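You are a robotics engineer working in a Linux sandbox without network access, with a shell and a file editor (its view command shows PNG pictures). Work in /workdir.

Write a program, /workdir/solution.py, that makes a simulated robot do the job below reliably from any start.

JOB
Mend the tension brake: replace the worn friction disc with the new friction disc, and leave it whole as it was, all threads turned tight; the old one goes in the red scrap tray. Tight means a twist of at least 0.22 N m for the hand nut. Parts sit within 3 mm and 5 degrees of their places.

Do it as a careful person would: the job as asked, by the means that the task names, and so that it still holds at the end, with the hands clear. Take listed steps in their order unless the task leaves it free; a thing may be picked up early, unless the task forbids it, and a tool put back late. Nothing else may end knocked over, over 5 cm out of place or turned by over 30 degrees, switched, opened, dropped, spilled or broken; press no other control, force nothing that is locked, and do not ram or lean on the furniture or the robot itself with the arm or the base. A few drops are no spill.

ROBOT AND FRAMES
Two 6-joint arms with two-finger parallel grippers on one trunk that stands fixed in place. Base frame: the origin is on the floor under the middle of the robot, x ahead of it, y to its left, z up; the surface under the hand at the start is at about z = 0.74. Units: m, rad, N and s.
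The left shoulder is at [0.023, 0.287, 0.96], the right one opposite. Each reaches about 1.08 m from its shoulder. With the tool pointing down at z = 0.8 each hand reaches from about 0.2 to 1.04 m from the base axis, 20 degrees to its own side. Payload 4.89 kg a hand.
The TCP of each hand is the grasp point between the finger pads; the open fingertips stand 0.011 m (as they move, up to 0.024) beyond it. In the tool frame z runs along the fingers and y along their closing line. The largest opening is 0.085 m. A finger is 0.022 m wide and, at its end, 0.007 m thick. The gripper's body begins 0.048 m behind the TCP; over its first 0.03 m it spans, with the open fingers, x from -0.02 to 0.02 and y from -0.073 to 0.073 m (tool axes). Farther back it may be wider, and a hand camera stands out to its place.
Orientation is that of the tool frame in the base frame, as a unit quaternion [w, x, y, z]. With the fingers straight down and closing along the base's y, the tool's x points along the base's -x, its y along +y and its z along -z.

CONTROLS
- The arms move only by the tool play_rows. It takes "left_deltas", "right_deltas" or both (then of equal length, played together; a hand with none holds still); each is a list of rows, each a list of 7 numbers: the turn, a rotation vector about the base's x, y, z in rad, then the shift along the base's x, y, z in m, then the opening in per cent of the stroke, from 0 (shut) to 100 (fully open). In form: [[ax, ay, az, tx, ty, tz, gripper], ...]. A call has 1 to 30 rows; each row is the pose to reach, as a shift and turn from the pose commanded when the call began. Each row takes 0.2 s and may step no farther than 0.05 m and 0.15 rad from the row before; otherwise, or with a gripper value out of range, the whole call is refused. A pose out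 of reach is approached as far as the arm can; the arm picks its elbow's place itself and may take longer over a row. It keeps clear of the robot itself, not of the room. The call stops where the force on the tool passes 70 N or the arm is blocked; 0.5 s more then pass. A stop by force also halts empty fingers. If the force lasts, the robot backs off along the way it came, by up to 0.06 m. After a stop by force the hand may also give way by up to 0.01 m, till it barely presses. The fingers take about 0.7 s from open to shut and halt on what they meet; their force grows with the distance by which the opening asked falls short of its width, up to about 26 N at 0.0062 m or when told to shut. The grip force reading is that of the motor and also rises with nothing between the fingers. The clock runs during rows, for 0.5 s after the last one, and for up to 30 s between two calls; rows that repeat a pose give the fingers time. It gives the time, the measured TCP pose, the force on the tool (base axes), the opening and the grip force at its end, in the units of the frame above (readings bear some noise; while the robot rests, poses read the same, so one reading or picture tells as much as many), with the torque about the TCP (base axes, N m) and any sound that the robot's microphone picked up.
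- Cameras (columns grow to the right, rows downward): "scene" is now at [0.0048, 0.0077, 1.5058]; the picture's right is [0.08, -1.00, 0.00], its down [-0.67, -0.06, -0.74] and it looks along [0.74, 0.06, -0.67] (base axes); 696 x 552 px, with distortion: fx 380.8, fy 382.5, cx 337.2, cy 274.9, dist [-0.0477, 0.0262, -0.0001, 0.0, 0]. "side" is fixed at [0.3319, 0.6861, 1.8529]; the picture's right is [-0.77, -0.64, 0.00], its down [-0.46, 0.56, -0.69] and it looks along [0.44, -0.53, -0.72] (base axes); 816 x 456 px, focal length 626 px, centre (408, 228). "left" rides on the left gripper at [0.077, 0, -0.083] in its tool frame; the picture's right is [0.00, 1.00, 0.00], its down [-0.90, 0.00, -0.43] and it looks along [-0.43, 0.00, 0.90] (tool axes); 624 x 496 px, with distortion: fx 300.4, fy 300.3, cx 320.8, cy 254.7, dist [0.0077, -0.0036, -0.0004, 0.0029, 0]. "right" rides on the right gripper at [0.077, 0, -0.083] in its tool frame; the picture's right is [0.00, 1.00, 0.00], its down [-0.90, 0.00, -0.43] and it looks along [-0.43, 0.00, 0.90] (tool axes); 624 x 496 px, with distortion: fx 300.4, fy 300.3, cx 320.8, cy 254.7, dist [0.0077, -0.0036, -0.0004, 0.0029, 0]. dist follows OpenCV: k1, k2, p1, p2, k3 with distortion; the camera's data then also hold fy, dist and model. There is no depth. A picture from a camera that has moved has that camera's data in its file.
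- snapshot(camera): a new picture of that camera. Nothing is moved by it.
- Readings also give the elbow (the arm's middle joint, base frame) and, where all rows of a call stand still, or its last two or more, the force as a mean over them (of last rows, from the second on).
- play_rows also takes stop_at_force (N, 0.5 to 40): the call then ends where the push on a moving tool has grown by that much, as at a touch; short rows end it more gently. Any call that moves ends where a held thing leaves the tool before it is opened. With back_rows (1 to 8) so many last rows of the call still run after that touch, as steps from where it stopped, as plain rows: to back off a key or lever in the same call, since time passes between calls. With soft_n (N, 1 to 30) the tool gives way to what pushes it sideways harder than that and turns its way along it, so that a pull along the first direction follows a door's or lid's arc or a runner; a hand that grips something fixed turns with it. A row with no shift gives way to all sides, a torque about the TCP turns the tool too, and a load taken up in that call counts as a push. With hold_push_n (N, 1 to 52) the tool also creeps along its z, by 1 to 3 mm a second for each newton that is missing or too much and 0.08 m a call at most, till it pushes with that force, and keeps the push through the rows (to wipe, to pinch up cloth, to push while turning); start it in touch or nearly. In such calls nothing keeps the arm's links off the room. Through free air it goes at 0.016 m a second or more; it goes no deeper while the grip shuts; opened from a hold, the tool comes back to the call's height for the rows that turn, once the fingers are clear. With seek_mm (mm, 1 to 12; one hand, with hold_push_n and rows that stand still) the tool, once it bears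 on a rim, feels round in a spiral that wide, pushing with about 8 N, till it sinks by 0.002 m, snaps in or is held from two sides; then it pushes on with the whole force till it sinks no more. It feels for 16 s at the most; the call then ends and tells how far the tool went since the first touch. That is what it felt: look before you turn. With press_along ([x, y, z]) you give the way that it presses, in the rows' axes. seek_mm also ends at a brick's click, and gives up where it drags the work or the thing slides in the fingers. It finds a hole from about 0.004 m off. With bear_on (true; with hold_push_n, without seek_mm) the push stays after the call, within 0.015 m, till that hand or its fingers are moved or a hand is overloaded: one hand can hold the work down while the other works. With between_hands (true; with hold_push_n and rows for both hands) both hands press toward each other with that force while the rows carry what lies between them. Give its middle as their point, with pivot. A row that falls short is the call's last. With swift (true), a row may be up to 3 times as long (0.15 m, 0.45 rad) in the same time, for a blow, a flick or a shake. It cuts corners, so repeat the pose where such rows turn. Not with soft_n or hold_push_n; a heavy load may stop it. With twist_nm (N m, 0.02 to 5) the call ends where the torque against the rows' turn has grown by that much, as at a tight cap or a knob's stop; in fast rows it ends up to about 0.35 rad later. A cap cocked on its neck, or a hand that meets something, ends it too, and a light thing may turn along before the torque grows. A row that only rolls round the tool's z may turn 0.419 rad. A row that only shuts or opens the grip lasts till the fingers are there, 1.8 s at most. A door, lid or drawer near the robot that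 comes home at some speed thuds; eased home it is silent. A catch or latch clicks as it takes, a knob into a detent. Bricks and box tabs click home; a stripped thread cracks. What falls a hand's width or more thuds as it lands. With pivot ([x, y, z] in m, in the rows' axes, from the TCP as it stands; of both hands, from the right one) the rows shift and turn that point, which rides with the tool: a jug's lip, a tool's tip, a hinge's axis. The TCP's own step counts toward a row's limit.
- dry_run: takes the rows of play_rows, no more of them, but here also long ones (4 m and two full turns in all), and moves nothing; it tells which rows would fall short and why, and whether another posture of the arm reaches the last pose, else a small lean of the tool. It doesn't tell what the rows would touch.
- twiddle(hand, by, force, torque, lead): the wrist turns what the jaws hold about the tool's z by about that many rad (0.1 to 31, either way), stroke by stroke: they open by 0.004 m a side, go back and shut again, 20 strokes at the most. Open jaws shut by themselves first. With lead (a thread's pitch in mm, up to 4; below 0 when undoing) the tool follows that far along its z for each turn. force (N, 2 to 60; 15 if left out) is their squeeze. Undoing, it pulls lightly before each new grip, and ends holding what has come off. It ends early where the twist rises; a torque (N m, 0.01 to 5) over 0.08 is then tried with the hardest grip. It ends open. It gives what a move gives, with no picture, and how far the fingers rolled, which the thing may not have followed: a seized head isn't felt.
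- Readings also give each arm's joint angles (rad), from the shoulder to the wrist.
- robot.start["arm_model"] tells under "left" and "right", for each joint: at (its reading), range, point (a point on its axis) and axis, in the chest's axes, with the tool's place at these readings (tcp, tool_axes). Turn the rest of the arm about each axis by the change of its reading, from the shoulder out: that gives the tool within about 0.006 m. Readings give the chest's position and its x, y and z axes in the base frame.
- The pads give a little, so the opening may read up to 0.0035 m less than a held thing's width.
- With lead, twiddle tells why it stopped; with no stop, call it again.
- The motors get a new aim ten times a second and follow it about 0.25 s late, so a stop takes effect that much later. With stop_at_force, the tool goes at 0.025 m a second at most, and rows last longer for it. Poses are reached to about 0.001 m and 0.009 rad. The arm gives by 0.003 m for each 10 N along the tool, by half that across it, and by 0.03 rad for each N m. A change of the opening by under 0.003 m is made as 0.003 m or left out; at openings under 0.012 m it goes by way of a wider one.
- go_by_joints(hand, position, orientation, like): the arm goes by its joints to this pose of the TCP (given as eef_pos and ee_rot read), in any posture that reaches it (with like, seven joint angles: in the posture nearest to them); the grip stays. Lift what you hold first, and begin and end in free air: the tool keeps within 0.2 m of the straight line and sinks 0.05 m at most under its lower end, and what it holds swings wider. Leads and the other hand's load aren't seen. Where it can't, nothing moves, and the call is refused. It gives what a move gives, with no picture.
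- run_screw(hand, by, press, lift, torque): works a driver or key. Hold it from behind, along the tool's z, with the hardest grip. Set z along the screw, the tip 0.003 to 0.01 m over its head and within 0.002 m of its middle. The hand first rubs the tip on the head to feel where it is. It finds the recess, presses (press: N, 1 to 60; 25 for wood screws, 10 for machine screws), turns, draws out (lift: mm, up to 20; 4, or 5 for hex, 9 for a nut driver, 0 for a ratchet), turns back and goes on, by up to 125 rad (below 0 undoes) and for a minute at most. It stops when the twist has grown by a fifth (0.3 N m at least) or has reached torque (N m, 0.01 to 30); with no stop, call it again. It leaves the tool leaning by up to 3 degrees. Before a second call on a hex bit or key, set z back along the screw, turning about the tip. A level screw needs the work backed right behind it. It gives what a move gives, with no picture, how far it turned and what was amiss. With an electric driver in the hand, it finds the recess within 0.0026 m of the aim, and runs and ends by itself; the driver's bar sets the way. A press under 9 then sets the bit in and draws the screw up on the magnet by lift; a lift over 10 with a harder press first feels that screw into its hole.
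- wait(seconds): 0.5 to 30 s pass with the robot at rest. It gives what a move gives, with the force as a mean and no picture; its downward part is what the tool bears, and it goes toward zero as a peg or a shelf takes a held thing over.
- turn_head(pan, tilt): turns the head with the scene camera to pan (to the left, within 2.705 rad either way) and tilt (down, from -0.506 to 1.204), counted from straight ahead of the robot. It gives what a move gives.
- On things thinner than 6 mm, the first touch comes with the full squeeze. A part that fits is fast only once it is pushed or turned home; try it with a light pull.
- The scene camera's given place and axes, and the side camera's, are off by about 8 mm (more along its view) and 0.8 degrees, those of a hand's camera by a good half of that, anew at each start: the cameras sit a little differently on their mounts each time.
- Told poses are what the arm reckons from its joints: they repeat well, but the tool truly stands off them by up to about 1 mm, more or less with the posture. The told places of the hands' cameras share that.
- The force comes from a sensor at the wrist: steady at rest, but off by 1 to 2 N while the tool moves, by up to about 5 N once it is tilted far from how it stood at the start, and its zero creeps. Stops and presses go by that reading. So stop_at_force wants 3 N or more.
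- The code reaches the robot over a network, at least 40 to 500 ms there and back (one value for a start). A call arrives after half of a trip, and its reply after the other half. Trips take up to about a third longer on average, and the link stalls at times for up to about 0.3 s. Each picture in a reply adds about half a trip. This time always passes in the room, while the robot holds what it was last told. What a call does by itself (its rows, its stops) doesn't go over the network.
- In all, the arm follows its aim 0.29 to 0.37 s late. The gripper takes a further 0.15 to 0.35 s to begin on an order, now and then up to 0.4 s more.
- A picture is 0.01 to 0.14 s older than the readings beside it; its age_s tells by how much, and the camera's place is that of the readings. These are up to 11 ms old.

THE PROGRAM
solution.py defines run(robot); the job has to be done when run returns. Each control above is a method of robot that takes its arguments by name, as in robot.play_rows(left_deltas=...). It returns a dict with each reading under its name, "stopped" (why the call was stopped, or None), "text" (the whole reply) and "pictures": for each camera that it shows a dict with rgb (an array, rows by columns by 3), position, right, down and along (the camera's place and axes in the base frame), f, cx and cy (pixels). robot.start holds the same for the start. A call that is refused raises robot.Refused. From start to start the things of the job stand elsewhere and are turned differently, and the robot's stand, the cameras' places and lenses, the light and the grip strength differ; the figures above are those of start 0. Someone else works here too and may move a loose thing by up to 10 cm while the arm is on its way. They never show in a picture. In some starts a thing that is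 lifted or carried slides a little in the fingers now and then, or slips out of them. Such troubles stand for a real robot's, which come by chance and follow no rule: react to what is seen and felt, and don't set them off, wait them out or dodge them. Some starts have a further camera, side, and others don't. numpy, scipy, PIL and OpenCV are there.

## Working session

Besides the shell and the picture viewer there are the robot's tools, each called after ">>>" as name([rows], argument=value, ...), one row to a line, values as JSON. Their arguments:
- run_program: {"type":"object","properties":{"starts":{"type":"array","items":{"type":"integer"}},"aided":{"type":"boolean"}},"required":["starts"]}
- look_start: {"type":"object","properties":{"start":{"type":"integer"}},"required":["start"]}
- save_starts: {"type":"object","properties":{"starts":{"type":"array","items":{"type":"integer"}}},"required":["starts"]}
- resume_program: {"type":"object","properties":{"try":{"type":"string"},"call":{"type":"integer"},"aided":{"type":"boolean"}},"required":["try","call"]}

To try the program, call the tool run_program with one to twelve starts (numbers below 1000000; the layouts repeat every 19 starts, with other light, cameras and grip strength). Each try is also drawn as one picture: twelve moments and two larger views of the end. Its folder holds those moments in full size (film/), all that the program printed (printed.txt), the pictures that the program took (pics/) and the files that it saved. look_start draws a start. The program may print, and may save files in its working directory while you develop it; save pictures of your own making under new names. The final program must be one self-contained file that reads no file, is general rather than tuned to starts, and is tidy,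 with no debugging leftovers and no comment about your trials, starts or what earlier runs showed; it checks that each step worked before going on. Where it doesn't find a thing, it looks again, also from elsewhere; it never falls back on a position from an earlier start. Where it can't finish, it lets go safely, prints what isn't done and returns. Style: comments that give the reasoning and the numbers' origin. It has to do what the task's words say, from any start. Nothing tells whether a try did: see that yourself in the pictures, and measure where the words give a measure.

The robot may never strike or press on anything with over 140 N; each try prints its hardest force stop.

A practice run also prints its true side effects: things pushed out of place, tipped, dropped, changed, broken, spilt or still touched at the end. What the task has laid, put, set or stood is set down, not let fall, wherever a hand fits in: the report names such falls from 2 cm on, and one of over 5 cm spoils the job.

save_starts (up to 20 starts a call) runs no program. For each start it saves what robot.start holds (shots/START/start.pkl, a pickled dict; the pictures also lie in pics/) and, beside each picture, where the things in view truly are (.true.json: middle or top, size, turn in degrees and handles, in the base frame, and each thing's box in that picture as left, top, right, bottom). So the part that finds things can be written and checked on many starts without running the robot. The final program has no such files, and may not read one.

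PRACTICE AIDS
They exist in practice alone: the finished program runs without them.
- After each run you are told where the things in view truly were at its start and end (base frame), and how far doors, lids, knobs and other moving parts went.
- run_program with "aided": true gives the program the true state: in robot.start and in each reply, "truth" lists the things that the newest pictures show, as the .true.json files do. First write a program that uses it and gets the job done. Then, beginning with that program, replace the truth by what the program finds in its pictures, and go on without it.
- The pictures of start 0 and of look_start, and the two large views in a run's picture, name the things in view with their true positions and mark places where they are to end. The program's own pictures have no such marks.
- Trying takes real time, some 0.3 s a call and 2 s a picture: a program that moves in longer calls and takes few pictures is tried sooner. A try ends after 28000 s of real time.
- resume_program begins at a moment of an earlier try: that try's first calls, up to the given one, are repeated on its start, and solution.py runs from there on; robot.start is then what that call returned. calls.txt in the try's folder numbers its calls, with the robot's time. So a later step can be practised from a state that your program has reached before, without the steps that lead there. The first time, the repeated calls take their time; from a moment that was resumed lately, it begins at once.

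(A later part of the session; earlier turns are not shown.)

```bash
cd /workdir && ls && cat build.sh && wc -l src/*.py && cat src/a_model.py src/b_view.py
```

```text
__pycache__
build.sh
clean.py
dev
pics
runs
shots
solution.py
src
src_v1
start0
summ.py
v
#!/bin/bash
# build.sh [dev]
cd /workdir; cat src/a_model.py src/b_view.py src/c_hand.py src/d_bench.py src/e_job.py > clean.py; cp clean.py solution.py
[ "$1" = dev ] && cat src/z_dev.py >> solution.py
python -m py_compile solution.py && wc -l solution.py
  318 src/a_model.py
  236 src/b_view.py
  164 src/c_hand.py
  282 src/d_bench.py
  355 src/e_job.py
   39 src/z_dev.py
 1394 total
"""Replace the worn friction disc of the tension brake.

The brake is a stack on an upright spindle: disc, drum, pressure plate (its eye
on a pin), spring, thrust collar, hand nut. The parts come off from the top and
are set on the bench, the worn disc goes in the scrap tray, the new one on the
spindle, and the stack is built up again and tightened.

Things are found in the hand cameras, first by colour, then by fitting their
outlines. Every part is looked at right before it is gripped, and one that was
moved or has slipped out of the fingers is searched for and taken again.
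Units are m, rad and N, except in the drawings of the shapes, which are in mm.
"""
import itertools

import cv2
import numpy as np
from scipy.optimize import least_squares
from scipy.spatial.transform import Rotation

UP = np.array([0.0, 0.0, 1.0])
BENCH_Z = 0.74  # from the job sheet; measured again together with the brake


class Mishap(Exception):
    """A step did not work out; it may be tried again."""


class GiveUp(Exception):
    """The job cannot go on."""


# --------------------------------------------------------------------- poses

def turn(vector):
    return Rotation.from_rotvec(np.array(vector, float)).as_matrix()


def rotvec(matrix):
    return Rotation.from_matrix(matrix).as_rotvec()


def wrap(angle):
    return (angle + np.pi) % (2 * np.pi) - np.pi


def apart(a, b):
    """Distance of two points as seen from above."""
    return float(np.hypot(a[0] - b[0], a[1] - b[1]))


class Pose:
    def __init__(self, p=(0, 0, 0), R=None):
        self.p = np.array(p, float)
        self.R = np.eye(3) if R is None else np.array(R, float)

    def __call__(self, points):
        return np.asarray(points) @ self.R.T + self.p

    def __matmul__(self, other):
        return Pose(self(other.p), self.R @ other.R)

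    def __add__(self, shift):
        return Pose(self.p + shift, self.R)

    def inverse(self):
        return Pose(-self.R.T @ self.p, self.R.T)

    def nudged(self, change, axes=np.eye(3)):
        """Shifted by change[:3] and turned by change[3:], both given in axes."""
        return Pose(self.p + axes @ change[:3], turn(axes @ change[3:]) @ self.R)

    def toward(self, other, share):
        return Pose(self.p + share * (other.p - self.p),
                    turn(share * rotvec(other.R @ self.R.T)) @ self.R)

    @property
    def yaw(self):
        return float(np.arctan2(self.R[1, 0], self.R[0, 0]))

    @property
    def tilt(self):
        return float(np.arccos(np.clip(self.R[2, 2], -1, 1)))


def upright(p, yaw=0.0):
    return Pose(p, turn(yaw * UP))


def tool_axes(heading=0.0, lean=0.0):
    """Fingers down, then leaning toward heading; the camera is on the near side."""
    return turn(heading * UP) @ turn([0, -lean, 0]) @ np.diag([-1.0, 1.0, -1.0])


def lean_for(direction):
    """The lean at which a direction, given in the tool frame, points up."""
    return float(np.arctan2(-direction[0], -direction[2]))


def tool_angles(axes):
    """Heading and lean of a tool whose closing line is level."""
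    return np.array([np.arctan2(-axes[0, 1], axes[1, 1]), lean_for(axes[2])])


def grid(reach, step):
    """Points of a level square around the origin."""
    line = np.arange(-reach, reach + step / 2, step)
    return np.stack(np.meshgrid(line, line, [0.0]), -1).reshape(-1, 3)


# -------------------------------------------------------------------- shapes
# A shape is a list of convex pieces. The sizes are those of the outlines in
# calibrated close-ups, so chamfers make them a little under the nominal ones.

# The mix of red, green and blue that falls when one steps out over an outline.
TINTS = {'blue': (-.5, -.5, 1), 'red': (1, -1, 0), 'yellow': (.5, .5, -1),
         'orange': (1, -.3, -.7), 'grey': (1, -2, 1), 'dark': (-.33, -.33, -.33),
         None: (0, 0, 0)}


class Piece:
    def __init__(self, points, tint=None):
        self.points, self.tint = np.asarray(points, float), tint


def drum_of(diameter, heights, tint=None, x=0.0):
    a = np.linspace(0, 2 * np.pi, 48, endpoint=False)
    ring = np.c_[x + diameter / 2 * np.cos(a), diameter / 2 * np.sin(a), 0 * a]
    return Piece(np.concatenate([ring + z * UP for z in heights]) / 1000, tint)


def block(xs, ys, zs, tint=None):
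    return Piece(np.array([(x, y, z) for x in xs for y in ys for z in zs]) / 1000, tint)


def placed(shape, pose):
    return [Piece(pose(piece.points), piece.tint) for piece in shape]


def plate_outline(heights, tint=None):
    return [block((22, 55), (-6, 6), heights, tint), drum_of(19.5, heights, tint, x=63),
            drum_of(49, heights, tint)]


def fingertip(gap):
    """How far the fingertips stand beyond the TCP: they swing on 57.5 mm links."""
    return np.sqrt(0.0575 ** 2 - (gap / 2 - 0.0055) ** 2) - 0.033


def pads(gap):
    """The dark faces and light flanks of the finger pads, in the tool frame."""
    tip, half, shape = 1000 * fingertip(gap), 500 * gap, []
    face = ((-11.4, -36.6), (10.3, -36.6), (10.3, -2.7), (7.5, 0.5), (-11.4, 0.5))
    for s in (-1, 1):
        shape.append(block([10.3], (s * (half + 1.5), s * (half + 6.6)), (tip - 36.6, tip - 2.7)))
        shape.append(Piece([(x / 1000, s * y / 1000, (tip + z) / 1000)
                            for y in (half, half + 1.5) for x, z in face], 'dark'))
    return shape


def fingers(gap):
    """Fingers and knuckles, drawn generously, in the tool frame."""
    t, h = fingertip(gap), gap / 2
    finger = ((h, t), (h + .007, t), (h + .016, t - .022), (h + .016, t - .04), (h, t - .04))
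    knuckle = ((h + .004, t - .04), (h + .02, t - .034), (.068, -.055), (.01, -.055))
    return [Piece([(x, s * y, z) for x in (-width, width) for y, z in side])
            for s in (-1, 1) for width, side in ((.011, finger), (.014, knuckle))]


def pad_ends(*gaps):
    """Points on the ends of the fingers at these openings, in the tool frame."""
    return np.array([(x, s * (gap / 2 + y), fingertip(gap)) for gap in gaps
                     for s in (-1, 1) for x in (-.011, 0, .011) for y in (0, .007)])


def hand_points(gap):
    """Points on the fingers, the palm, the camera and the box opposite it, close
    enough together for the spindle not to pass between them."""
    body = [block((-20, 0, 20), np.linspace(-73, 73, 11), (-48, -63, -78)),
            block(np.linspace(-58, 38, 7), np.linspace(-38, 38, 6), (-83, -105, -125, -150, -170, -200)),
            block((55, 70, 86, 103), np.linspace(-40, 40, 6), (-85, -102, -120))]
    return np.concatenate([pad_ends(gap)] + [piece.points for piece in fingers(gap) + body])


# The brake's frame: origin on the bench under the spindle, x toward the pin.
SPINDLE_TOP, PEG_SEAT, TRAY_FLOOR = 0.148, 0.022, 0.005
BASE = [block((-74.5, 94.2), (-49.3, 49.3), (2.7, 11.8), 'blue')]
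FRAME = BASE + [drum_of(50, (12, 40)), drum_of(12, (40, 148)), drum_of(8, (12, 95), x=63)]
# The instruction board stands behind the brake; nothing is sought or put there.
BEHIND = 0.2
BOARD = block((-350, 350), (1000 * BEHIND, 420), (0, 270))
# The palm is only 48 mm behind the TCP, so a part far down the spindle is taken
# aslant. At 40 degrees the hand clears the spindle and its camera the bench.
LEAN = np.radians(40)
BACK_LEAN = np.radians(-60)  # with the camera on top, the hand can lean further


class Thing:
    """Something loose; its frame lies at the middle of its underside. The camera
    looks for shape, the hands keep clear of solid."""

    def __init__(self, name, colour, radius, height, shape, round_=True, solid=None):
        self.name, self.colour, self.radius, self.height = name, colour, radius, height
        self.shape, self.round, self.solid = shape, round_, solid or shape
        self.middle = height / 2 * UP
        self.pose = None  # where it was last seen or put; None while unknown or held

    def points(self):
        return np.concatenate([piece.points[::1 + len(piece.points) // 40] for piece in self.shape])

    def attitudes(self, propped):
        """The ways in which it may lie, as rotations."""
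        return [turn(yaw * UP) for yaw in ([0.0] if self.round else np.radians(np.arange(0, 360, 6)))]


class Part(Thing):
    """A part of the stack: seat is the height of its underside in the brake,
    width the diameter that is gripped, and grip_z the lowest height on it
    that the fingertips should reach."""

    def __init__(self, name, colour, radius, height, shape, seat, width, grip_z, lean=0.0,
                 round_=True, reversible=False):
        super().__init__(name, colour, radius, height, shape, round_)
        self.seat, self.width, self.grip_z, self.lean = seat, width, grip_z, lean
        self.reversible = reversible

    def attitudes(self, propped):
        """Flat, upside down or on its side; beside something also propped up on that."""
        flat = super().attitudes(propped)
        ways = flat + [R @ turn([np.pi, 0, 0]) for R in flat if not self.reversible]
        tilts = [90] * (self.height > self.radius / 2 and self.round) + [25, 55, 125, 155] * propped
        for tilt in tilts:
            if self.round and not (self.reversible and tilt > 90):
                ways += [turn(yaw * UP) @ turn([0, np.radians(tilt), 0])
                         for yaw in np.radians(np.arange(0, 360, 20 if tilt == 90 else 45))]
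        return ways

    def grip(self, axes):
        """The tool's pose in the part's frame, given its axes there, and the width it grips."""
        slant = lean_for(axes[2])
        if abs(slant) > np.radians(65):
            # Far from its axis, the widest place of the part goes 7 mm deep between the pads.
            waist, width = self.shape[0].points[:, 2].mean(), 2 * self.radius
            return Pose(waist * UP - axes @ [0, 0, fingertip(width) - 0.007], axes), width
        # Aslant, a corner of each pad (22 mm wide) points down; it is set under the part's axis.
        corner = 0.0105 * np.clip(slant / LEAN, -1, 1)
        z = self.grip_z + (0.0105 - abs(corner)) * abs(np.sin(slant))
        return Pose(z * UP - axes @ [corner, 0, fingertip(self.width)], axes), self.width


def bore(*heights, diameter=13.0, x=0.0):
    return [drum_of(diameter, [z], 'dark', x) for z in heights]


def make_parts():
    """The parts from the top down, and the new disc."""
    nut = Part('hand nut', 'black', .0207, .022,
               [drum_of(41.3, (7.5, 21)), drum_of(29, (0, 7.5)), drum_of(39.5, [22]), *bore(-.1, 22.1)],
               seat=.138, width=.041, grip_z=.005)
    collar = Part('thrust collar', 'yellow', .017, .011,
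                  [drum_of(33.2, (0, 10.5), 'yellow'), *bore(-.1, 11.1, diameter=13.5)],
                  seat=.127, width=.034, grip_z=.002, reversible=True)
    spring = Part('brake spring', 'yellow', .011, .032, [drum_of(21.3, (1, 30.5), 'yellow')],
                  seat=.095, width=.022, grip_z=.008, reversible=True)
    plate = Part('pressure plate', 'grey', .025, .016,
                 [*plate_outline((0, 8), 'grey'), *plate_outline([7.9]), drum_of(29, [16]),
                  *bore(-.1, 16.1, diameter=13.5), *bore(-.1, 8, diameter=10, x=63)],
                 seat=.079, width=.030, grip_z=.0095, round_=False)
    drum = Part('brake drum', 'red', .042, .030,
                [drum_of(83.7, (0, 14.2), 'red'), drum_of(37.6, (14.2, 30)), *bore(-.1, 30.1)],
                seat=.049, width=.038, grip_z=.0165, lean=LEAN)
    worn, new = (Part(name, colour, .028, .009, [drum_of(55.5, (0.4, 8.8), tint)],
                      seat=.040, width=.056, grip_z=-.007, lean=LEAN, reversible=True)
                 for name, colour, tint in (('worn disc', 'brown', None),
                                            ('new disc', 'orange', 'orange')))
    return [nut, collar, spring, plate, drum, worn], new


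def make_tray():
    walls = [block(xs, (-65, 65), (0, 35)) for xs in ((-80, -70), (70, 80))]
    walls += [block((-80, 80), ys, (0, 35)) for ys in ((-65, -55), (55, 65))]
    return Thing('scrap tray', 'red', .08, .035,
                 [block((-73, 73), (-57, 57), (4, 31), 'red'),
                  block((-79.5, 79.5), (-64.5, 64.5), (31, 35), 'red')],
                 round_=False, solid=[block((-70, 70), (-55, 55), (0, 5)), *walls])


def make_peg():
    """The new disc's stand. Its square foot is drawn round, as its turn is not measured."""
    return Thing('peg block', None, .05, .036,
                 [drum_of(99, (0, 8)), drum_of(30, (8, 22)), drum_of(12, (22, 36))])


class Relief:
    """The height of everything on the bench, on a grid."""
    CELL, CORNER, CELLS = 0.0025, np.array([0.2, -1.0]), np.array([480, 800])

    def __init__(self, pieces, bench):
        heights = np.full(self.CELLS, bench, np.float32)
        for piece in sorted(pieces, key=lambda piece: piece.points[:, 2].max()):
            corners = cv2.convexHull(self.cells(piece.points)[:, ::-1].copy())
            cv2.fillConvexPoly(heights, corners, float(piece.points[:, 2].max()))
        self.maps = {0: heights}

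    def cells(self, points):
        return np.clip(np.rint((points[..., :2] - self.CORNER) / self.CELL), 0, self.CELLS - 1).astype(np.int32)

    def under(self, points, margin=0.0):
        """The greatest height within margin of each point."""
        reach = round(margin / self.CELL)
        if reach not in self.maps:
            disc = cv2.getStructuringElement(cv2.MORPH_ELLIPSE, (2 * reach + 1,) * 2)
            self.maps[reach] = cv2.dilate(self.maps[0], disc)
        cells = self.cells(points)
        return self.maps[reach][cells[..., 0], cells[..., 1]]

    def room(self, points, margin=0.0):
        """How far the points could sink before coming within margin of something."""
        return float((points[..., 2] - self.under(points, margin)).min())


# -------------------------------------------------------------------- vision

class View:
    """A picture of a hand camera. mount is the camera's shift and turn from
    its told place, in its own axes."""

    def __init__(self, picture, tool, gap, mount):
        self.rgb = cv2.GaussianBlur(np.asarray(picture['rgb'], np.float32), (0, 0), 0.7)
        self.told = camera_pose(picture)
        self.focal = np.array([picture['f'], picture.get('fy', picture['f'])], float)
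        self.centre = np.array([picture['cx'], picture['cy']], float)
        self.dist = np.array(picture.get('dist', np.zeros(5)), float)
        self.size = np.array(self.rgb.shape[1::-1])
        self.tool, self.gap, self.mount = tool, gap, mount
        self.cover = placed(fingers(gap), tool)
        self.masks = None

    def camera(self, mount=None):
        return self.told @ Pose().nudged(self.mount if mount is None else mount)

    def project(self, points, mount=None):
        seen = self.camera(mount).inverse()(points)
        x, y = (np.clip(seen[..., i] / np.maximum(seen[..., 2], 0.005), -2, 2) for i in (0, 1))
        k1, k2, p1, p2, k3 = self.dist
        r = x * x + y * y
        gain = 1 + k1 * r + k2 * r * r + k3 * r ** 3
        return self.centre + self.focal * np.stack(
            [x * gain + 2 * p1 * x * y + p2 * (r + 2 * x * x),
             y * gain + p1 * (r + 2 * y * y) + 2 * p2 * x * y], -1)

    def ground(self, pixel, z):
        """The point at height z that a pixel shows; None above the horizon."""
        matrix = np.array([[self.focal[0], 0, self.centre[0]],
                           [0, self.focal[1], self.centre[1]], [0, 0, 1]])
        xy = cv2.undistortPoints(np.array(pixel, float).reshape(1, 1, 2), matrix, self.dist)
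        camera = self.camera()
        ray = camera.R @ [*xy.ravel(), 1]
        return camera.p + ray * (z - camera.p[2]) / ray[2] if ray[2] < -0.1 else None

    def hull(self, points):
        """Outline of a convex piece: its points, their pixels, the sides' normals and lengths."""
        pixels = self.project(points)
        order = cv2.convexHull(pixels.astype(np.float32), returnPoints=False).ravel()
        sides = np.roll(pixels[order], -1, 0) - pixels[order]
        lengths = np.linalg.norm(sides, axis=1) + 1e-9
        return points[order], pixels[order], sides[:, ::-1] * [1, -1] / lengths[:, None], lengths

    def shows(self, pixels, hulls, margin):
        """Which pixels are in the picture, and outside all these outlines."""
        free = ((pixels > 5) & (pixels < self.size - 6)).all(1)
        for _, corners, normals, _ in hulls:
            free &= ((pixels[:, None] - corners) * normals).sum(2).max(1) > margin
        return free

    def outline(self, shape, pose, hidden_by, rim_only=False):
        """Points every 3 px along the visible outlines of a shape, in its frame, with
        their normals and tints, and the share of the outline that they make up.
        The pieces are stacked along the shape's z, which tells which hides which."""
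        hulls = [self.hull(pose(piece.points)) for piece in shape]
        eye = pose.inverse()(self.told.p)[2]
        rank = [(-round(abs(piece.points[:, 2].mean() - eye), 5), i) for i, piece in enumerate(shape)]
        covers = [self.hull(piece.points) for piece in hidden_by]
        samples, total = [], 1
        for i, (corners, _, normals, lengths) in enumerate(hulls):
            run = np.r_[0, np.cumsum(lengths)]
            along = np.arange(1.5, run[-1], 3.0)
            side = np.searchsorted(run, along, 'right') - 1
            share = ((along - run[side]) / lengths[side])[:, None]
            points = corners[side] * (1 - share) + np.roll(corners, -1, 0)[side] * share
            pixels = self.project(points)
            others = [h for j, h in enumerate(hulls) if rank[j] > rank[i] or rim_only and j != i]
            own = self.shows(pixels, others, -0.5 if rim_only else 1.5)
            total += own.sum() + (~self.shows(pixels, [], 0)).sum()
            own &= self.shows(pixels, covers, 4)
            samples.append((pose.inverse()(points[own]), normals[side][own],
                            np.tile(TINTS[shape[i].tint], (own.sum(), 1))))
        points, normals, tints = (np.concatenate(column) for column in zip(*samples))
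        return points, normals, tints, len(points) / total

    def contrast(self, pixels, normals, tints, span, smear):
        """Strength of the edge across each normal, at several pixels for each."""
        normals = normals[:, None]
        along = normals[..., ::-1] * [1, -1]
        step = sum(sample(self.rgb, pixels + k * along - span * normals)
                   - sample(self.rgb, pixels + k * along + span * normals) for k in smear) / len(smear)
        light = step.mean(2)
        # Without a tint any change counts, that of colour more: shadows lack it.
        plain = np.sqrt(light ** 2 + 3 * ((step - light[..., None]) ** 2).sum(2))
        return np.where(tints.any(1)[:, None], np.maximum((step * tints[:, None]).sum(2), 0), plain)

    def edges(self, pixels, normals, tints, reach):
        """The best edge within reach along each normal, and how much to trust it."""
        offsets = np.arange(-reach - 0.5, reach + 0.6, 0.5)
        e = self.contrast(pixels[:, None] + normals[:, None] * offsets[:, None], normals, tints,
                          1.0, (-1, 0, 1))
        before, here, after = e[:, :-2], e[:, 1:-1], e[:, 2:]
        peak = (here >= before) & (here > after)
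        merit = np.minimum(here, 40 + 0.1 * here) * peak * np.exp(-0.5 * (offsets[1:-1] / reach) ** 2)
        best = np.arange(len(pixels)), merit.argmax(1)
        a, b, c = before[best], here[best], after[best]
        offset = offsets[best[1] + 1] + 0.25 * (a - c) / np.minimum(a - 2 * b + c, -1e-6)
        # Grain makes steps of about 3 levels; from 12 on an edge is sure.
        return (pixels + normals * np.clip(offset, -reach, reach)[:, None],
                np.clip((b - 3) / 9, 0, 1) * peak[best])

    def slide(self, pixels, normals, tints, reach):
        """The shift in the picture that lays an outline best on its edges."""
        shifts, few = grid(reach, 2)[:, :2], slice(None, None, len(pixels) // 150 + 1)
        e = self.contrast(pixels[few, None] + shifts, normals[few], tints[few], 2.0, (0,))
        return shifts[(e / (e + 20)).mean(0).argmax()]

    def mask(self, colour):
        """Where the picture has this colour. Colours are log ratios to the bench,
        which takes out the light and the camera's cast. The bench itself stays
        within 0.02 in both ratios; the nearest colour, bare steel, is 0.1 off."""
        if self.masks is None:
            logs = np.log(cv2.GaussianBlur(self.rgb, (0, 0), 0.8) + 4)
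            logs = np.stack([logs.mean(2), logs[..., 0] - logs[..., 1], logs[..., 2] - logs[..., 1]], 2)
            pixels = self.project(self.ground(self.centre - [0, 60], BENCH_Z) + grid(0.2, 0.01))
            pixels = pixels[self.shows(pixels, [self.hull(p.points) for p in self.cover], 4)]
            seen = sample(logs, pixels[None])[0]
            # The bench is the greenest thing about, even where it is not the largest.
            bench = np.median(seen[np.argsort(seen[:, 1:].max(1))[:len(seen) // 3]], axis=0)
            bench = np.median(seen[abs(seen - bench)[:, 1:].max(1) < 0.06], axis=0)
            light, red, blue = np.moveaxis(logs - bench, 2, 0)
            self.masks = {
                'bench': (abs(red) < .05) & (abs(blue) < .05) & (abs(light) < .6),
                'blue': (blue > .25) & (red < .02),
                'red': (red > .62) & (red + blue > .3),
                'yellow': (blue < -.55) & (red < .6),
                'orange': (red > .4) & (red < .62) & (blue < -.31) & (blue > -.62),
                'brown': (red > .17) & (red < .55) & (abs(blue + .06) < .2) & (light < -.15),
                'grey': (red + blue > .1) & (red < .22) & (abs(blue - .1) < .1) & (light > -.55),
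                # The nut is glossy: its faces can be as light as the bench.
                'black': (abs(red - .05) < .2) & (abs(blue) < .25)
                & ((light < -.7) | (red + blue > .1) & (light < .2))}
            self.masks = {name: mask.astype(np.float32) for name, mask in self.masks.items()}
        return self.masks[colour]

    def blobs(self, colour):
        """Middles and areas of the patches of a colour, the fingers left out."""
        mask = self.mask(colour).astype(np.uint8)
        for piece in self.cover:
            corners = np.rint(self.hull(piece.points)[1]).astype(np.int32)
            cv2.fillConvexPoly(mask, corners, 0)
            cv2.polylines(mask, [corners], True, 0, 9)
        mask = cv2.morphologyEx(mask, cv2.MORPH_OPEN, np.ones((3, 3)))
        found = []
        for contour in cv2.findContours(mask, cv2.RETR_EXTERNAL, cv2.CHAIN_APPROX_NONE)[0]:
            if cv2.contourArea(contour) > 60:
                found.append((contour[:, 0].mean(0), cv2.contourArea(contour)))
        return found

    def rim_scores(self, shape, colour, pose, offsets, hidden_by):
        """How well a shape's rim parts its colour from the rest (1 at best), at each offset."""
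        points, normals, _, share = self.outline(shape, pose, [*self.cover, *hidden_by], True)
        if len(points) < 12 or share < 0.45:
            return np.zeros(len(offsets))
        middle = pose(points.mean(0))
        pixels = self.project(pose(points))[:, None] + self.project(middle + offsets) - self.project(middle)
        across = max(2.5, len(points) / 40) * normals[:, None]
        mask = self.mask(colour)
        return (sample(mask, pixels - across) - sample(mask, pixels + across)).mean(0)


def camera_pose(picture):
    return Pose(picture['position'], np.array([picture[k] for k in ('right', 'down', 'along')]).T)


def sample(image, pixels):
    pixels = pixels.astype(np.float32)
    return cv2.remap(image, pixels[..., 0], pixels[..., 1], cv2.INTER_LINEAR,
                     borderMode=cv2.BORDER_REPLICATE)


def match(views, shape, colour, pose, reach=0.0, hidden_by=()):
    """The best rim score within reach of a pose, on its level, and the pose there."""
    offsets = grid(reach, max(reach / 7, 0.001))
    scores = np.mean([view.rim_scores(shape, colour, pose, offsets, hidden_by) for view in views], 0)
    return float(scores.max()), pose + offsets[scores >= scores.max() - 0.02].mean(0)


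# The job sheet gives the hand cameras' error: about 5 mm and 0.5 degrees.
MOUNT_DOUBT = [0.005] * 3 + [0.008] * 3


def fit(views, shape, pose, doubt, calibrate=False, reaches=(3, 2, 1.5), slide=0,
        hidden_by=(), axes=np.eye(3)):
    """Lay a shape's outline on the edges in the views. doubt is how far the pose may be
    off in its six freedoms (0: not at all). With calibrate the camera's mount is fitted
    too, and the finger pads serve as a target: unlike the room they are free of the
    arm's own errors. Gives the pose and the share of the outline that lies on edges."""
    prior = np.r_[doubt, MOUNT_DOUBT if calibrate else np.zeros(6)]
    free, first_mount = prior > 0, views[0].mount

    def state(x):
        change = np.zeros(12)
        change[free] = x * prior[free]
        return pose.nudged(change[:6], axes), first_mount + change[6:]

    def misses(x):
        now, mount = state(x)
        return [((view.project((fixed or now)(points), mount) - edges) * normals).sum(1)
                for view, fixed, points, normals, edges, _ in seen]

    def residuals(x):
        # Cauchy weights, as many an edge point belongs to something else.
        r = np.concatenate([m * s[-1] for m, s in zip(misses(x), seen)]) / (0.3 * reach)
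        return np.r_[np.sign(r) * np.sqrt(np.log1p(r * r)), x]

    x = np.zeros(free.sum())
    for round_, reach in enumerate(reaches):
        now, mount = state(x)
        seen = []
        for view in views:
            view.mount = mount
            targets = [(shape, None, [*view.cover, *hidden_by])] if shape else []
            targets += [(pads(view.gap), view.tool, [])] if calibrate else []
            for pieces, fixed, covers in targets:
                points, normals, tints, _ = view.outline(pieces, fixed or now, covers)
                if len(points) >= 10:
                    pixels = view.project((fixed or now)(points))
                    if slide and round_ == 0:
                        pixels = pixels + view.slide(pixels, normals, tints, slide)
                    seen.append((view, fixed, points, normals,
                                 *view.edges(pixels, normals, tints, reach)))
        if not seen:
            return pose, 0.0
        x = least_squares(residuals, x, max_nfev=25).x
    now, mount = state(x)
    for view in views:
        view.mount = mount
    hits = [s[-1] * (abs(m) < 1) for m, s in zip(misses(x), seen) if not (shape and s[1])]
    return now, float(np.concatenate(hits).mean()) if hits else 0.0
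```

```bash
cd /workdir && cat src/c_hand.py src/d_bench.py
```

```text
# --------------------------------------------------------------------- hands

OPEN = 0.085
SPARE = 0.016  # the fingers open this much wider than the part
# From the arm model: tool length, sideways offset and last link of the wrist,
# and upper arm plus forearm (0.817) less a little, so that it is never straight.
TOOL, OFFSET, LINK, REACH = 0.242, 0.134, 0.1, 0.803


class Hand:
    """One arm. Rows count from the commanded pose, which is kept here as aim:
    the measured one is up to 1 mm off it, and that would add up."""

    def __init__(self, robot, side):
        self.robot, self.side, self.reply = robot, side, robot.start
        self.aim, self.opening = self.pose, min(self.gap, OPEN)
        self.part = None   # what it holds,
        self.hold = None   # that part's pose in the tool frame,
        self.width = None  # and the gap that it leaves
        self.mount = None  # of its camera, once calibrated
        self.brake = None  # the brake's pose as this arm reckons it
        model = robot.start['arm_model'][side]
        self.shoulder = np.array(robot.start['chest position']) + model['point'][0]
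        self.roll_sign = -np.sign(np.dot(model['axis'][-1], model['tool_axes'][2]))
        self.rest = Pose([0.45, 1.25 * self.shoulder[1], BENCH_Z + 0.33], tool_axes())

    def read(self, name):
        return np.array(self.reply[f'{self.side}_{name}'], float)

    @property
    def pose(self):
        return Pose(self.read('eef_pos'), Rotation.from_quat(np.roll(self.read('ee_rot'), -1)).as_matrix())

    @property
    def gap(self):
        return float(self.read('finger_gap'))

    @property
    def wrist(self):
        """The last joint's angle, growing as the down-pointing tool turns anticlockwise."""
        return self.roll_sign * self.read('joint angles')[-1]

    def slack(self, pose):
        """How much reach is left at a pose, worked out in the plane of the arm."""
        x, y, z = pose([0, 0, -TOOL]) - self.shoulder
        out = np.sqrt(max(x * x + y * y - OFFSET ** 2, 0))
        plane = np.arctan2(y, x) + np.sign(self.shoulder[1]) * np.arctan2(OFFSET, out)
        lean = np.arctan2(pose.R[:2, 2] @ [np.cos(plane), np.sin(plane)], -pose.R[2, 2])
        return REACH - np.hypot(out - LINK * np.cos(lean), z - LINK * np.sin(lean))

    def look(self):
        picture = self.robot.snapshot(camera=self.side)['pictures'][self.side]
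        return View(picture, self.pose, self.gap, np.zeros(6) if self.mount is None else self.mount)

    def wait(self, seconds):
        self.reply = self.robot.wait(seconds=seconds)

    def holds(self):
        """Whether the part is still there; the pads give by up to 3.5 mm."""
        if self.part and abs(self.gap - self.width) > 0.004:
            self.part = None
        return bool(self.part)

    def play(self, poses, **options):
        """One call through up to 30 poses. True if it ended at a force or twist asked for."""
        start, goal, part = self.aim, poses[-1], self.part
        turns, rows = np.zeros(3), []
        for before, pose in zip([start, *poses], poses):
            # Rolls of over half a turn must not wrap round.
            turns = turns + rotvec(pose.R @ before.R.T)
            short = rotvec(pose.R @ start.R.T)
            rows.append([*map(float, turns if np.linalg.norm(turns) > 3 else short),
                         *map(float, pose.p - start.p), 100 * self.opening / OPEN])
        try:
            self.reply = self.robot.play_rows(**{f'{self.side}_deltas': rows}, **options)
        except self.robot.Refused as refusal:
            raise Mishap(f'a move was refused: {refusal}') from None
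        why, now = self.reply['stopped'] or '', self.pose
        if 'line' in why:
            way = goal.p - start.p
            self.aim = start.toward(goal, (now.p - start.p) @ way / max(way @ way, 1e-12))
        elif why or 'seek_mm' in options:
            self.aim = now
        elif 'hold_push_n' in options:
            self.aim = Pose([*goal.p[:2], now.p[2]], goal.R)
        else:
            self.aim = goal
        if part and not self.holds():
            raise Mishap(f'the {part.name} slipped out of the fingers')
        if why and 'asked' not in why and 'seek_mm' not in options:
            raise Mishap(f'the {self.side} arm {why}')
        if np.linalg.norm(now.p - self.aim.p) > 0.012:
            self.aim = now
            raise Mishap(f'the {self.side} arm fell short')
        return 'asked' in why

    def move(self, *way, step=None, **options):
        """Go through poses on straight lines; the last row is repeated, to come to rest."""
        step = step or (0.025 if self.part else 0.04)
        poses = []
        for a, b in zip([self.aim, *way], way):
            count = max(np.linalg.norm(b.p - a.p) / step, np.linalg.norm(rotvec(b.R @ a.R.T)) / 0.13)
            count = max(1, int(np.ceil(count)))
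            poses += [a.toward(b, (i + 1) / count) for i in range(count)]
        poses.append(poses[-1])
        return any(self.play(poses[i:i + 30], **options) for i in range(0, len(poses), 30))

    def feel(self, goal, force, step=0.005):
        """Go slowly until the goal or a touch of this force; True at a touch. Stops come
        0.3 s late and the arm gives 0.3 mm a newton, so a step of 2 mm adds about 10 N."""
        return self.move(goal, step=step, stop_at_force=force)

    def settle(self, goal):
        """In free air: reach a pose, even if aim was spoilt by a stop."""
        for _ in range(3):
            if np.linalg.norm(self.aim.p - goal.p) + np.linalg.norm(self.aim.R - goal.R) > 1e-4:
                self.move(goal)
            now = self.pose
            if np.linalg.norm(now.p - goal.p) < 0.001 and np.linalg.norm(rotvec(now.R @ goal.R.T)) < 0.012:
                return
            self.aim = now

    def back_off(self):
        """Out along the fingers, which is the free way from the spindle."""
        self.feel(self.aim + -0.05 * self.aim.R[:, 2], 25, step=0.01)

    def release(self):
        self.part, self.opening = None, min(max(self.width or 0, self.gap) + SPARE, OPEN)
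        self.play([self.aim])

    def grasp(self, part, hold, width):
        """Shut on a part that is expected at the pose hold in the tool frame."""
        self.opening, self.width = 0.0, width
        self.play([self.aim] * 2)
        if abs(self.gap - width) > 0.002:
            self.play([self.aim] * 4)
        if abs(self.gap - width) > 0.003:
            raise Mishap(f'the fingers shut to {1000 * self.gap:.0f} mm, not on the {part.name}')
        # Parallel jaws bring a round part into their middle.
        self.part, self.hold, part.pose = part, hold + [0, -hold(part.middle)[1], 0], None

    def roll(self, angle, step=0.4, rest=0, **options):
        """Turn about the vertical, anticlockwise from above. Gives how far it went,
        and whether a twist stopped it."""
        count, before = max(1, int(np.ceil(abs(angle) / step))), self.wrist
        poses = [Pose(self.aim.p, turn(angle * (i + 1) / count * UP) @ self.aim.R) for i in range(count)]
        stopped = self.play(poses + poses[-1:] * rest, **options)
        return abs(self.wrist - before), stopped

    def carrying(self, point, heading, lean=None):
        """The tool's pose that has the held part's origin at point, upright unless lean is given."""
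        axes = tool_axes(heading, lean_for(self.hold.R[:, 2]) if lean is None else lean)
        return Pose(point - axes @ self.hold.p, axes)

    def heading_for(self, yaw):
        """The heading that gives the held part this yaw."""
        return wrap(yaw - (self.carrying(np.zeros(3), 0.0) @ self.hold).yaw)

    def body(self):
        """Points on the hand and on what it holds, in the tool frame."""
        points = hand_points(max(self.opening, self.gap))
        return np.concatenate([points, self.hold(self.part.points())]) if self.part else points


# ----------------------------------------------------------------- the bench

class Bench:
    """What stands where, how the hands get about over it, and how things are found."""

    def __init__(self, robot):
        self.hands = [Hand(robot, side) for side in ('left', 'right')]
        self.stack, self.new = make_parts()
        self.nut, self.plate, self.worn = self.stack[0], self.stack[3], self.stack[5]
        self.tray, self.peg = make_tray(), make_peg()
        self.things = [*self.stack, self.new, self.tray, self.peg]
        self.z = BENCH_Z
        self.brake = None     # its pose
        self.main = None      # the hand that works at the spindle
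        self.active = None    # the hand that is over the bench
        self.overview = None  # a picture of the bench before the brake

    def seat(self, part):
        return self.brake @ Pose(part.seat * UP)

    def on_spindle(self, pose):
        return apart(pose.p, self.brake.p) < 0.006

    def in_tray(self, pose):
        return (abs(self.tray.pose.inverse()(pose.p)) < [0.05, 0.035, 0.03]).all()

    def heading(self):
        """The approach square to the pin, which then passes beside the knuckles."""
        return wrap(2 * (self.brake.yaw + np.pi / 2)) / 2

    def relief(self, without=None):
        pieces = placed([*FRAME, BOARD], self.brake) if self.brake else []
        for thing in self.things:
            if thing.pose and thing is not without:
                pieces += placed(thing.solid, thing.pose)
        return Relief(pieces, self.z)

    # ------------------------------------------------------ getting about

    def use(self, hand):
        """Only one hand is over the bench at a time."""
        for other in self.hands:
            if other is not hand and apart(other.aim.p, other.rest.p) > 0.02:
                self.active = other
                self.travel(other, other.rest)
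        self.active = hand

    def travel(self, hand, goal):
        """Go straight as seen from above, and no higher than it takes to pass over things."""
        start, body, relief = hand.aim, hand.body(), self.relief()
        first, last = tool_angles(start.R), tool_angles(goal.R)
        count = 1 + int(max(apart(start.p, goal.p) / (0.025 if hand.part else 0.035),
                            np.linalg.norm(last - first) / 0.125))
        way = [Pose(start.p + share * (goal.p - start.p), tool_axes(*(first + share * (last - first))))
               for share in np.linspace(0, 1, count + 1)]
        # A held part may slide down in the fingers. The parts on the bench are up to
        # 32 mm tall, and one may have been moved unseen.
        spare, need = 0.022 if hand.part else 0.009, []
        for pose in way:
            points = pose(body)
            tops = np.maximum(relief.under(points, 0.02) + spare, self.z + 0.04)
            need.append(pose.p[2] + (tops - points[:, 2]).max())
        need = np.maximum.reduce([need, np.r_[need[1:], 0], np.r_[0, need[:-1]]])
        rising, falling = np.maximum.accumulate(need), np.maximum.accumulate(need[::-1])[::-1]
        heights = np.maximum(np.minimum(rising, falling), [pose.p[2] for pose in way])
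        way = [Pose([*pose.p[:2], z], pose.R) for pose, z in zip(way, heights)] + [goal]
        hand.move(*(b for a, b in zip([start, *way], way)
                    if b is goal or np.linalg.norm(a.p - b.p) + np.linalg.norm(a.R - b.R) > 1e-3))

    def look_at(self, point, hand, distance=0.19, lean=0.0, thing=None, unlike=None, insist=False):
        """A picture of a point, as nearly as possible by this hand, from this distance and at
        this lean. A thing there should not be hidden, and the view should differ from unlike."""
        relief, body, options = self.relief(thing), hand_points(OPEN), []
        for heading, more, farther, off_axis in itertools.product(
                np.radians([0, -20, 20, -40, 40, -65, 65]), np.radians([0, 12, 24, 36]),
                (1, 1.2, 1.5, 2), np.radians([25.5, 40])):
            # The camera's place in the tool frame and its 25.5 degree slant are from the job sheet.
            axes = tool_axes(heading, lean + more)
            ray = axes @ [-np.sin(off_axis), 0, np.cos(off_axis)]
            pose = Pose(point - farther * distance * ray - axes @ [0.077, 0, -0.083], axes)
            if ray[2] > -0.4 or relief.room(pose(body), 0.02) < 0.02:
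                continue
            cost = 0.5 * abs(heading) + more + 1.2 * (farther - 1) + off_axis
            if thing and apart(point, self.brake.p) > 0.02:
                cost += 1.5 * (relief.room(point - np.arange(0.03, 0.19, 0.01)[:, None] * ray, 0.01) < 0)
            if unlike:
                other = (point - unlike.told.p) / np.linalg.norm(point - unlike.told.p)
                cost += 6 * max(0.6 - np.arccos(min(ray @ other, 1)), 0)
            options += [(cost + 0.8 * (one is not hand), one, pose)
                        for one in ([hand] if insist else self.hands) if one.slack(pose) > 0]
        if not options:
            return None
        _, hand, pose = min(options, key=lambda option: option[0])
        self.use(hand)
        hand.opening = OPEN
        self.travel(hand, pose)
        view = hand.look()
        if hand.mount is None:
            if fit([view], [], Pose(), np.zeros(6), True, (8, 6, 5, 4, 3, 2, 2), slide=50)[1] > 0.5:
                hand.mount = view.mount
        return view

    def surveys(self, around, distance=0.36):
        """Pictures of the whole bench, starting at around and going outward."""
        x, y = (self.brake.p if self.brake else around)[:2]
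        places = [(x + dx, y + dy) for dx in (0.04, -0.2) for dy in (0, 0.17, -0.17, 0.4, -0.4, 0.65, -0.65)]
        for place in [around[:2], *sorted(places, key=lambda place: apart(place, around))]:
            view = self.look_at(np.array([*place, self.z]), self.active or self.hands[0], distance)
            if view:
                yield view

    # --------------------------------------------------- finding the brake

    def brake_shape(self):
        """The closed brake, by the outlines that stand out best."""
        shape = list(BASE)
        for part in self.stack[:5]:
            pieces = plate_outline((0, 8)) if part is self.plate else part.shape[:1]
            shape += placed(pieces, Pose(part.seat * UP))
        return shape

    def spot_brake(self, view):
        """The board behind the brake shows it in print too; that fails the fit in depth."""
        shape, found = self.brake_shape(), []
        for middle, area in view.blobs('blue'):
            point = view.ground(middle, self.z)
            if point is None or area < 500:
                continue
            for yaw in np.radians(np.arange(0, 360, 6)):
                score, pose = match([view], BASE, 'blue', upright(point, yaw), 0.035)
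                if score > 0.35:
                    found.append(fit([view], shape, pose, [.01, .01, 0, 0, 0, .06], reaches=(5, 3, 2)))
        pose, support = max(found, key=lambda entry: entry[1], default=(None, 0))
        return pose if support > 0.45 else None

    def set_brake(self, pose):
        self.brake = pose
        for part in self.stack:
            part.pose = self.seat(part)

    def calibrate(self, hand, doubt):
        """Fit the brake and this hand's camera to each other. A far, a slanted and a
        near view together tell the camera's aim and the bench's height."""
        views = [self.look_at(self.brake(z * UP) - [short, 0, 0], hand, distance, lean, insist=True)
                 for z, short, distance, lean in ((.04, .07, .38, 0), (.1, 0, .24, .6), (.11, 0, .19, 0))]
        views = [view for view in views if view]
        if not views:
            return None
        for view in views:
            view.mount = views[-1].mount if hand.mount is None else hand.mount
        pose, support = fit(views, self.brake_shape(), self.brake, doubt, True,
                            (5, 4, 3, 2, 1.5, 1.5), slide=14)
        if support < 0.55:
            return None
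        hand.brake, hand.mount = pose, views[0].mount
        return views[0]

    def find_brake(self):
        # The search starts in the middle of the hands' common reach.
        for view in self.surveys(np.array([0.8, 0.05]), 0.42):
            guess = self.spot_brake(view)
            if guess:
                self.set_brake(guess)
                over = Pose(guess(0.21 * UP), tool_axes())
                self.main = max(self.hands, key=lambda hand: min(hand.slack(over), 0))
                self.overview = self.calibrate(self.main, [.01, .01, .005, 0, 0, .05])
                if self.overview:
                    self.set_brake(self.main.brake)
                    self.z = self.brake.p[2]
                    return
        raise GiveUp('the brake was not found')

    # ------------------------------------------------ finding loose things

    def rests(self, thing, eye, point, relief):
        """The poses in which a thing may lie if its middle is seen from eye toward point."""
        ray, poses, points = (point - eye) / (point - eye)[2], [], thing.points() - thing.middle
        for level in [0, 0.005, 0.012, PEG_SEAT, 0.035, 0.05, 0.063, 0.087][:1 if thing is self.tray else 8]:
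            near = relief.under(point + (self.z + level + thing.middle[2] - point[2]) * ray, thing.radius) - self.z
            if level < near + 0.003 or thing is self.new and level == PEG_SEAT:
                for R in thing.attitudes(propped=bool(near > level + 0.003)):
                    z = self.z + level - (points @ R[2]).min()
                    poses.append(Pose(point + (z - point[2]) * ray - R @ thing.middle, R))
        return [pose for pose in poses if apart(pose(thing.middle), self.brake.p) > thing.radius + 0.004]

    def threaded(self, part):
        """The poses in which a part may sit on the spindle."""
        if part is self.tray:
            return []
        return ([self.seat(part) @ Pose(R=R) for R in Thing.attitudes(part, False)] +
                [self.brake @ Pose(z * UP) for z in np.arange(part.seat + 0.004, SPINDLE_TOP + 0.003, 0.004)])

    def matches(self, views, thing, poses, reach):
        """Rim scores and bettered poses, the best first. Of two that fit alike,
        the upright one is the likelier."""
        pieces = [piece for part in self.stack if part.pose for piece in placed(part.shape, part.pose)]
        found, points = [], thing.points()
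        for pose in poses:
            top = pose(points)[:, 2].max()
            overhead = [piece for piece in pieces if piece.points[:, 2].min() > top]
            found.append(match(views, thing.shape, thing.colour, pose, reach, overhead))
        return sorted(found, key=lambda entry: 0.04 * (entry[1].tilt > 0.1) - entry[0])

    def sightings(self, view, thing):
        """Poses of what may be the thing in this view, the likeliest first."""
        relief, found = self.relief(thing), self.matches([view], thing, self.threaded(thing), 0.001)[:1]
        others = [view.project(other.pose(other.middle)) for other in [*self.stack, self.new]
                  if other.pose and other is not thing]
        for middle, area in view.blobs(thing.colour):
            point = view.ground(middle, self.z + thing.middle[2])
            if point is None or apart(point, view.tool.p) > 0.5 or self.brake.inverse()(point)[1] > BEHIND + 0.03:
                continue
            pixel = np.linalg.norm(point - view.told.p) / view.focal[0]
            if (0.25 < area * pixel ** 2 / (np.pi * thing.radius ** 2) < 6
                    and not any(np.linalg.norm(other - middle) * pixel < 0.012 for other in others)):
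                found += self.matches([view], thing, self.rests(thing, view.told.p, point, relief),
                                      0.012 if thing.round else 0.02)[:1]
        return [pose for score, pose in sorted(found, key=lambda entry: -entry[0]) if score > 0.45]

    def refine(self, view, thing, pose, reach):
        """The pose to half a mm, keeping its level and tilt, and the rim score there."""
        pose = self.matches([view], thing, [pose], reach)[0][1]
        turning = 0.0 if thing.round and pose.tilt < 0.1 else 0.1
        pose, _ = fit([view], thing.shape, pose, [.004, .004, 0, 0, 0, turning], reaches=(4, 3, 2, 1.5))
        return pose, self.matches([view], thing, [pose], 0.001)[0][0]

    def close_up(self, thing, pose, hand, **wishes):
        return self.look_at(pose(thing.middle), hand, max(0.19, 3.6 * thing.radius), thing=thing, **wishes)

    def measure(self, thing, guess, eye, hand):
        """The thing's pose from two close views, or None if it is not where guessed from eye."""
        first = self.close_up(thing, guess, hand)
        second = first and self.close_up(thing, guess, self.active, unlike=first)
        return second and self.solve([first, second], thing, guess, eye)

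    def solve(self, views, thing, guess, eye):
        if self.on_spindle(guess):
            score, pose = self.matches(views, thing, self.threaded(thing), 0.001)[0]
            return pose if score > 0.55 else None
        relief, fits = self.relief(thing), []
        for _, pose in self.matches(views, thing, self.rests(thing, eye, guess(thing.middle), relief), 0.012)[:6]:
            centred = Pose(pose(thing.middle), pose.R)
            shape = placed(thing.shape, Pose(-thing.middle))
            tipping = 0.0 if thing is self.tray else 0.15
            centred, support = fit(views, shape, centred, [.004, .004, .002, tipping, tipping, .15],
                                   reaches=(5, 4, 3, 2, 1.5))
            pose = centred @ Pose(-thing.middle)
            score = self.matches(views, thing, [pose], 0.001)[0][0]
            fits.append((score + support - 0.05 * (pose.tilt > 0.15), score, pose))
        _, score, pose = max(fits, key=lambda entry: entry[0], default=(0, 0, None))
        if score < 0.6:
            return None
        if thing is not self.tray and thing.reversible and pose.tilt > np.pi / 2:
            pose = pose @ Pose(2 * thing.middle, turn([np.pi, 0, 0]))
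        # What lies about flat on a known level is taken to lie exactly so.
        for level in (relief.under(pose.p), self.z + PEG_SEAT * (thing is self.new)):
            if pose.tilt < 0.15 and abs(pose.p[2] - level) < 0.004:
                return self.refine(views[0], thing, upright([*pose.p[:2], level], pose.yaw), 0.002)[0]
        return pose

    def locate(self, thing, hand, around=None):
        """Look closely where the thing was; failing that, search the bench, twice over."""
        if around is None:
            around = (thing.pose or self.active.pose).p
        views = []
        if thing.pose:
            views = [view for view in [self.close_up(thing, thing.pose, hand)] if view]
        for view in views:
            thing.pose, score = self.refine(view, thing, thing.pose, 0.012)
            if score > 0.8:
                return
        thing.pose = None
        for view in itertools.chain(views, self.surveys(around), self.surveys(around, 0.27)):
            for guess in self.sightings(view, thing)[:3]:
                # Until it is measured, the hands keep clear of the guess.
                thing.pose = guess
                thing.pose = self.measure(thing, guess, view.told.p, hand)
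                if thing.pose:
                    return
        raise GiveUp(f'the {thing.name} was not found')
```

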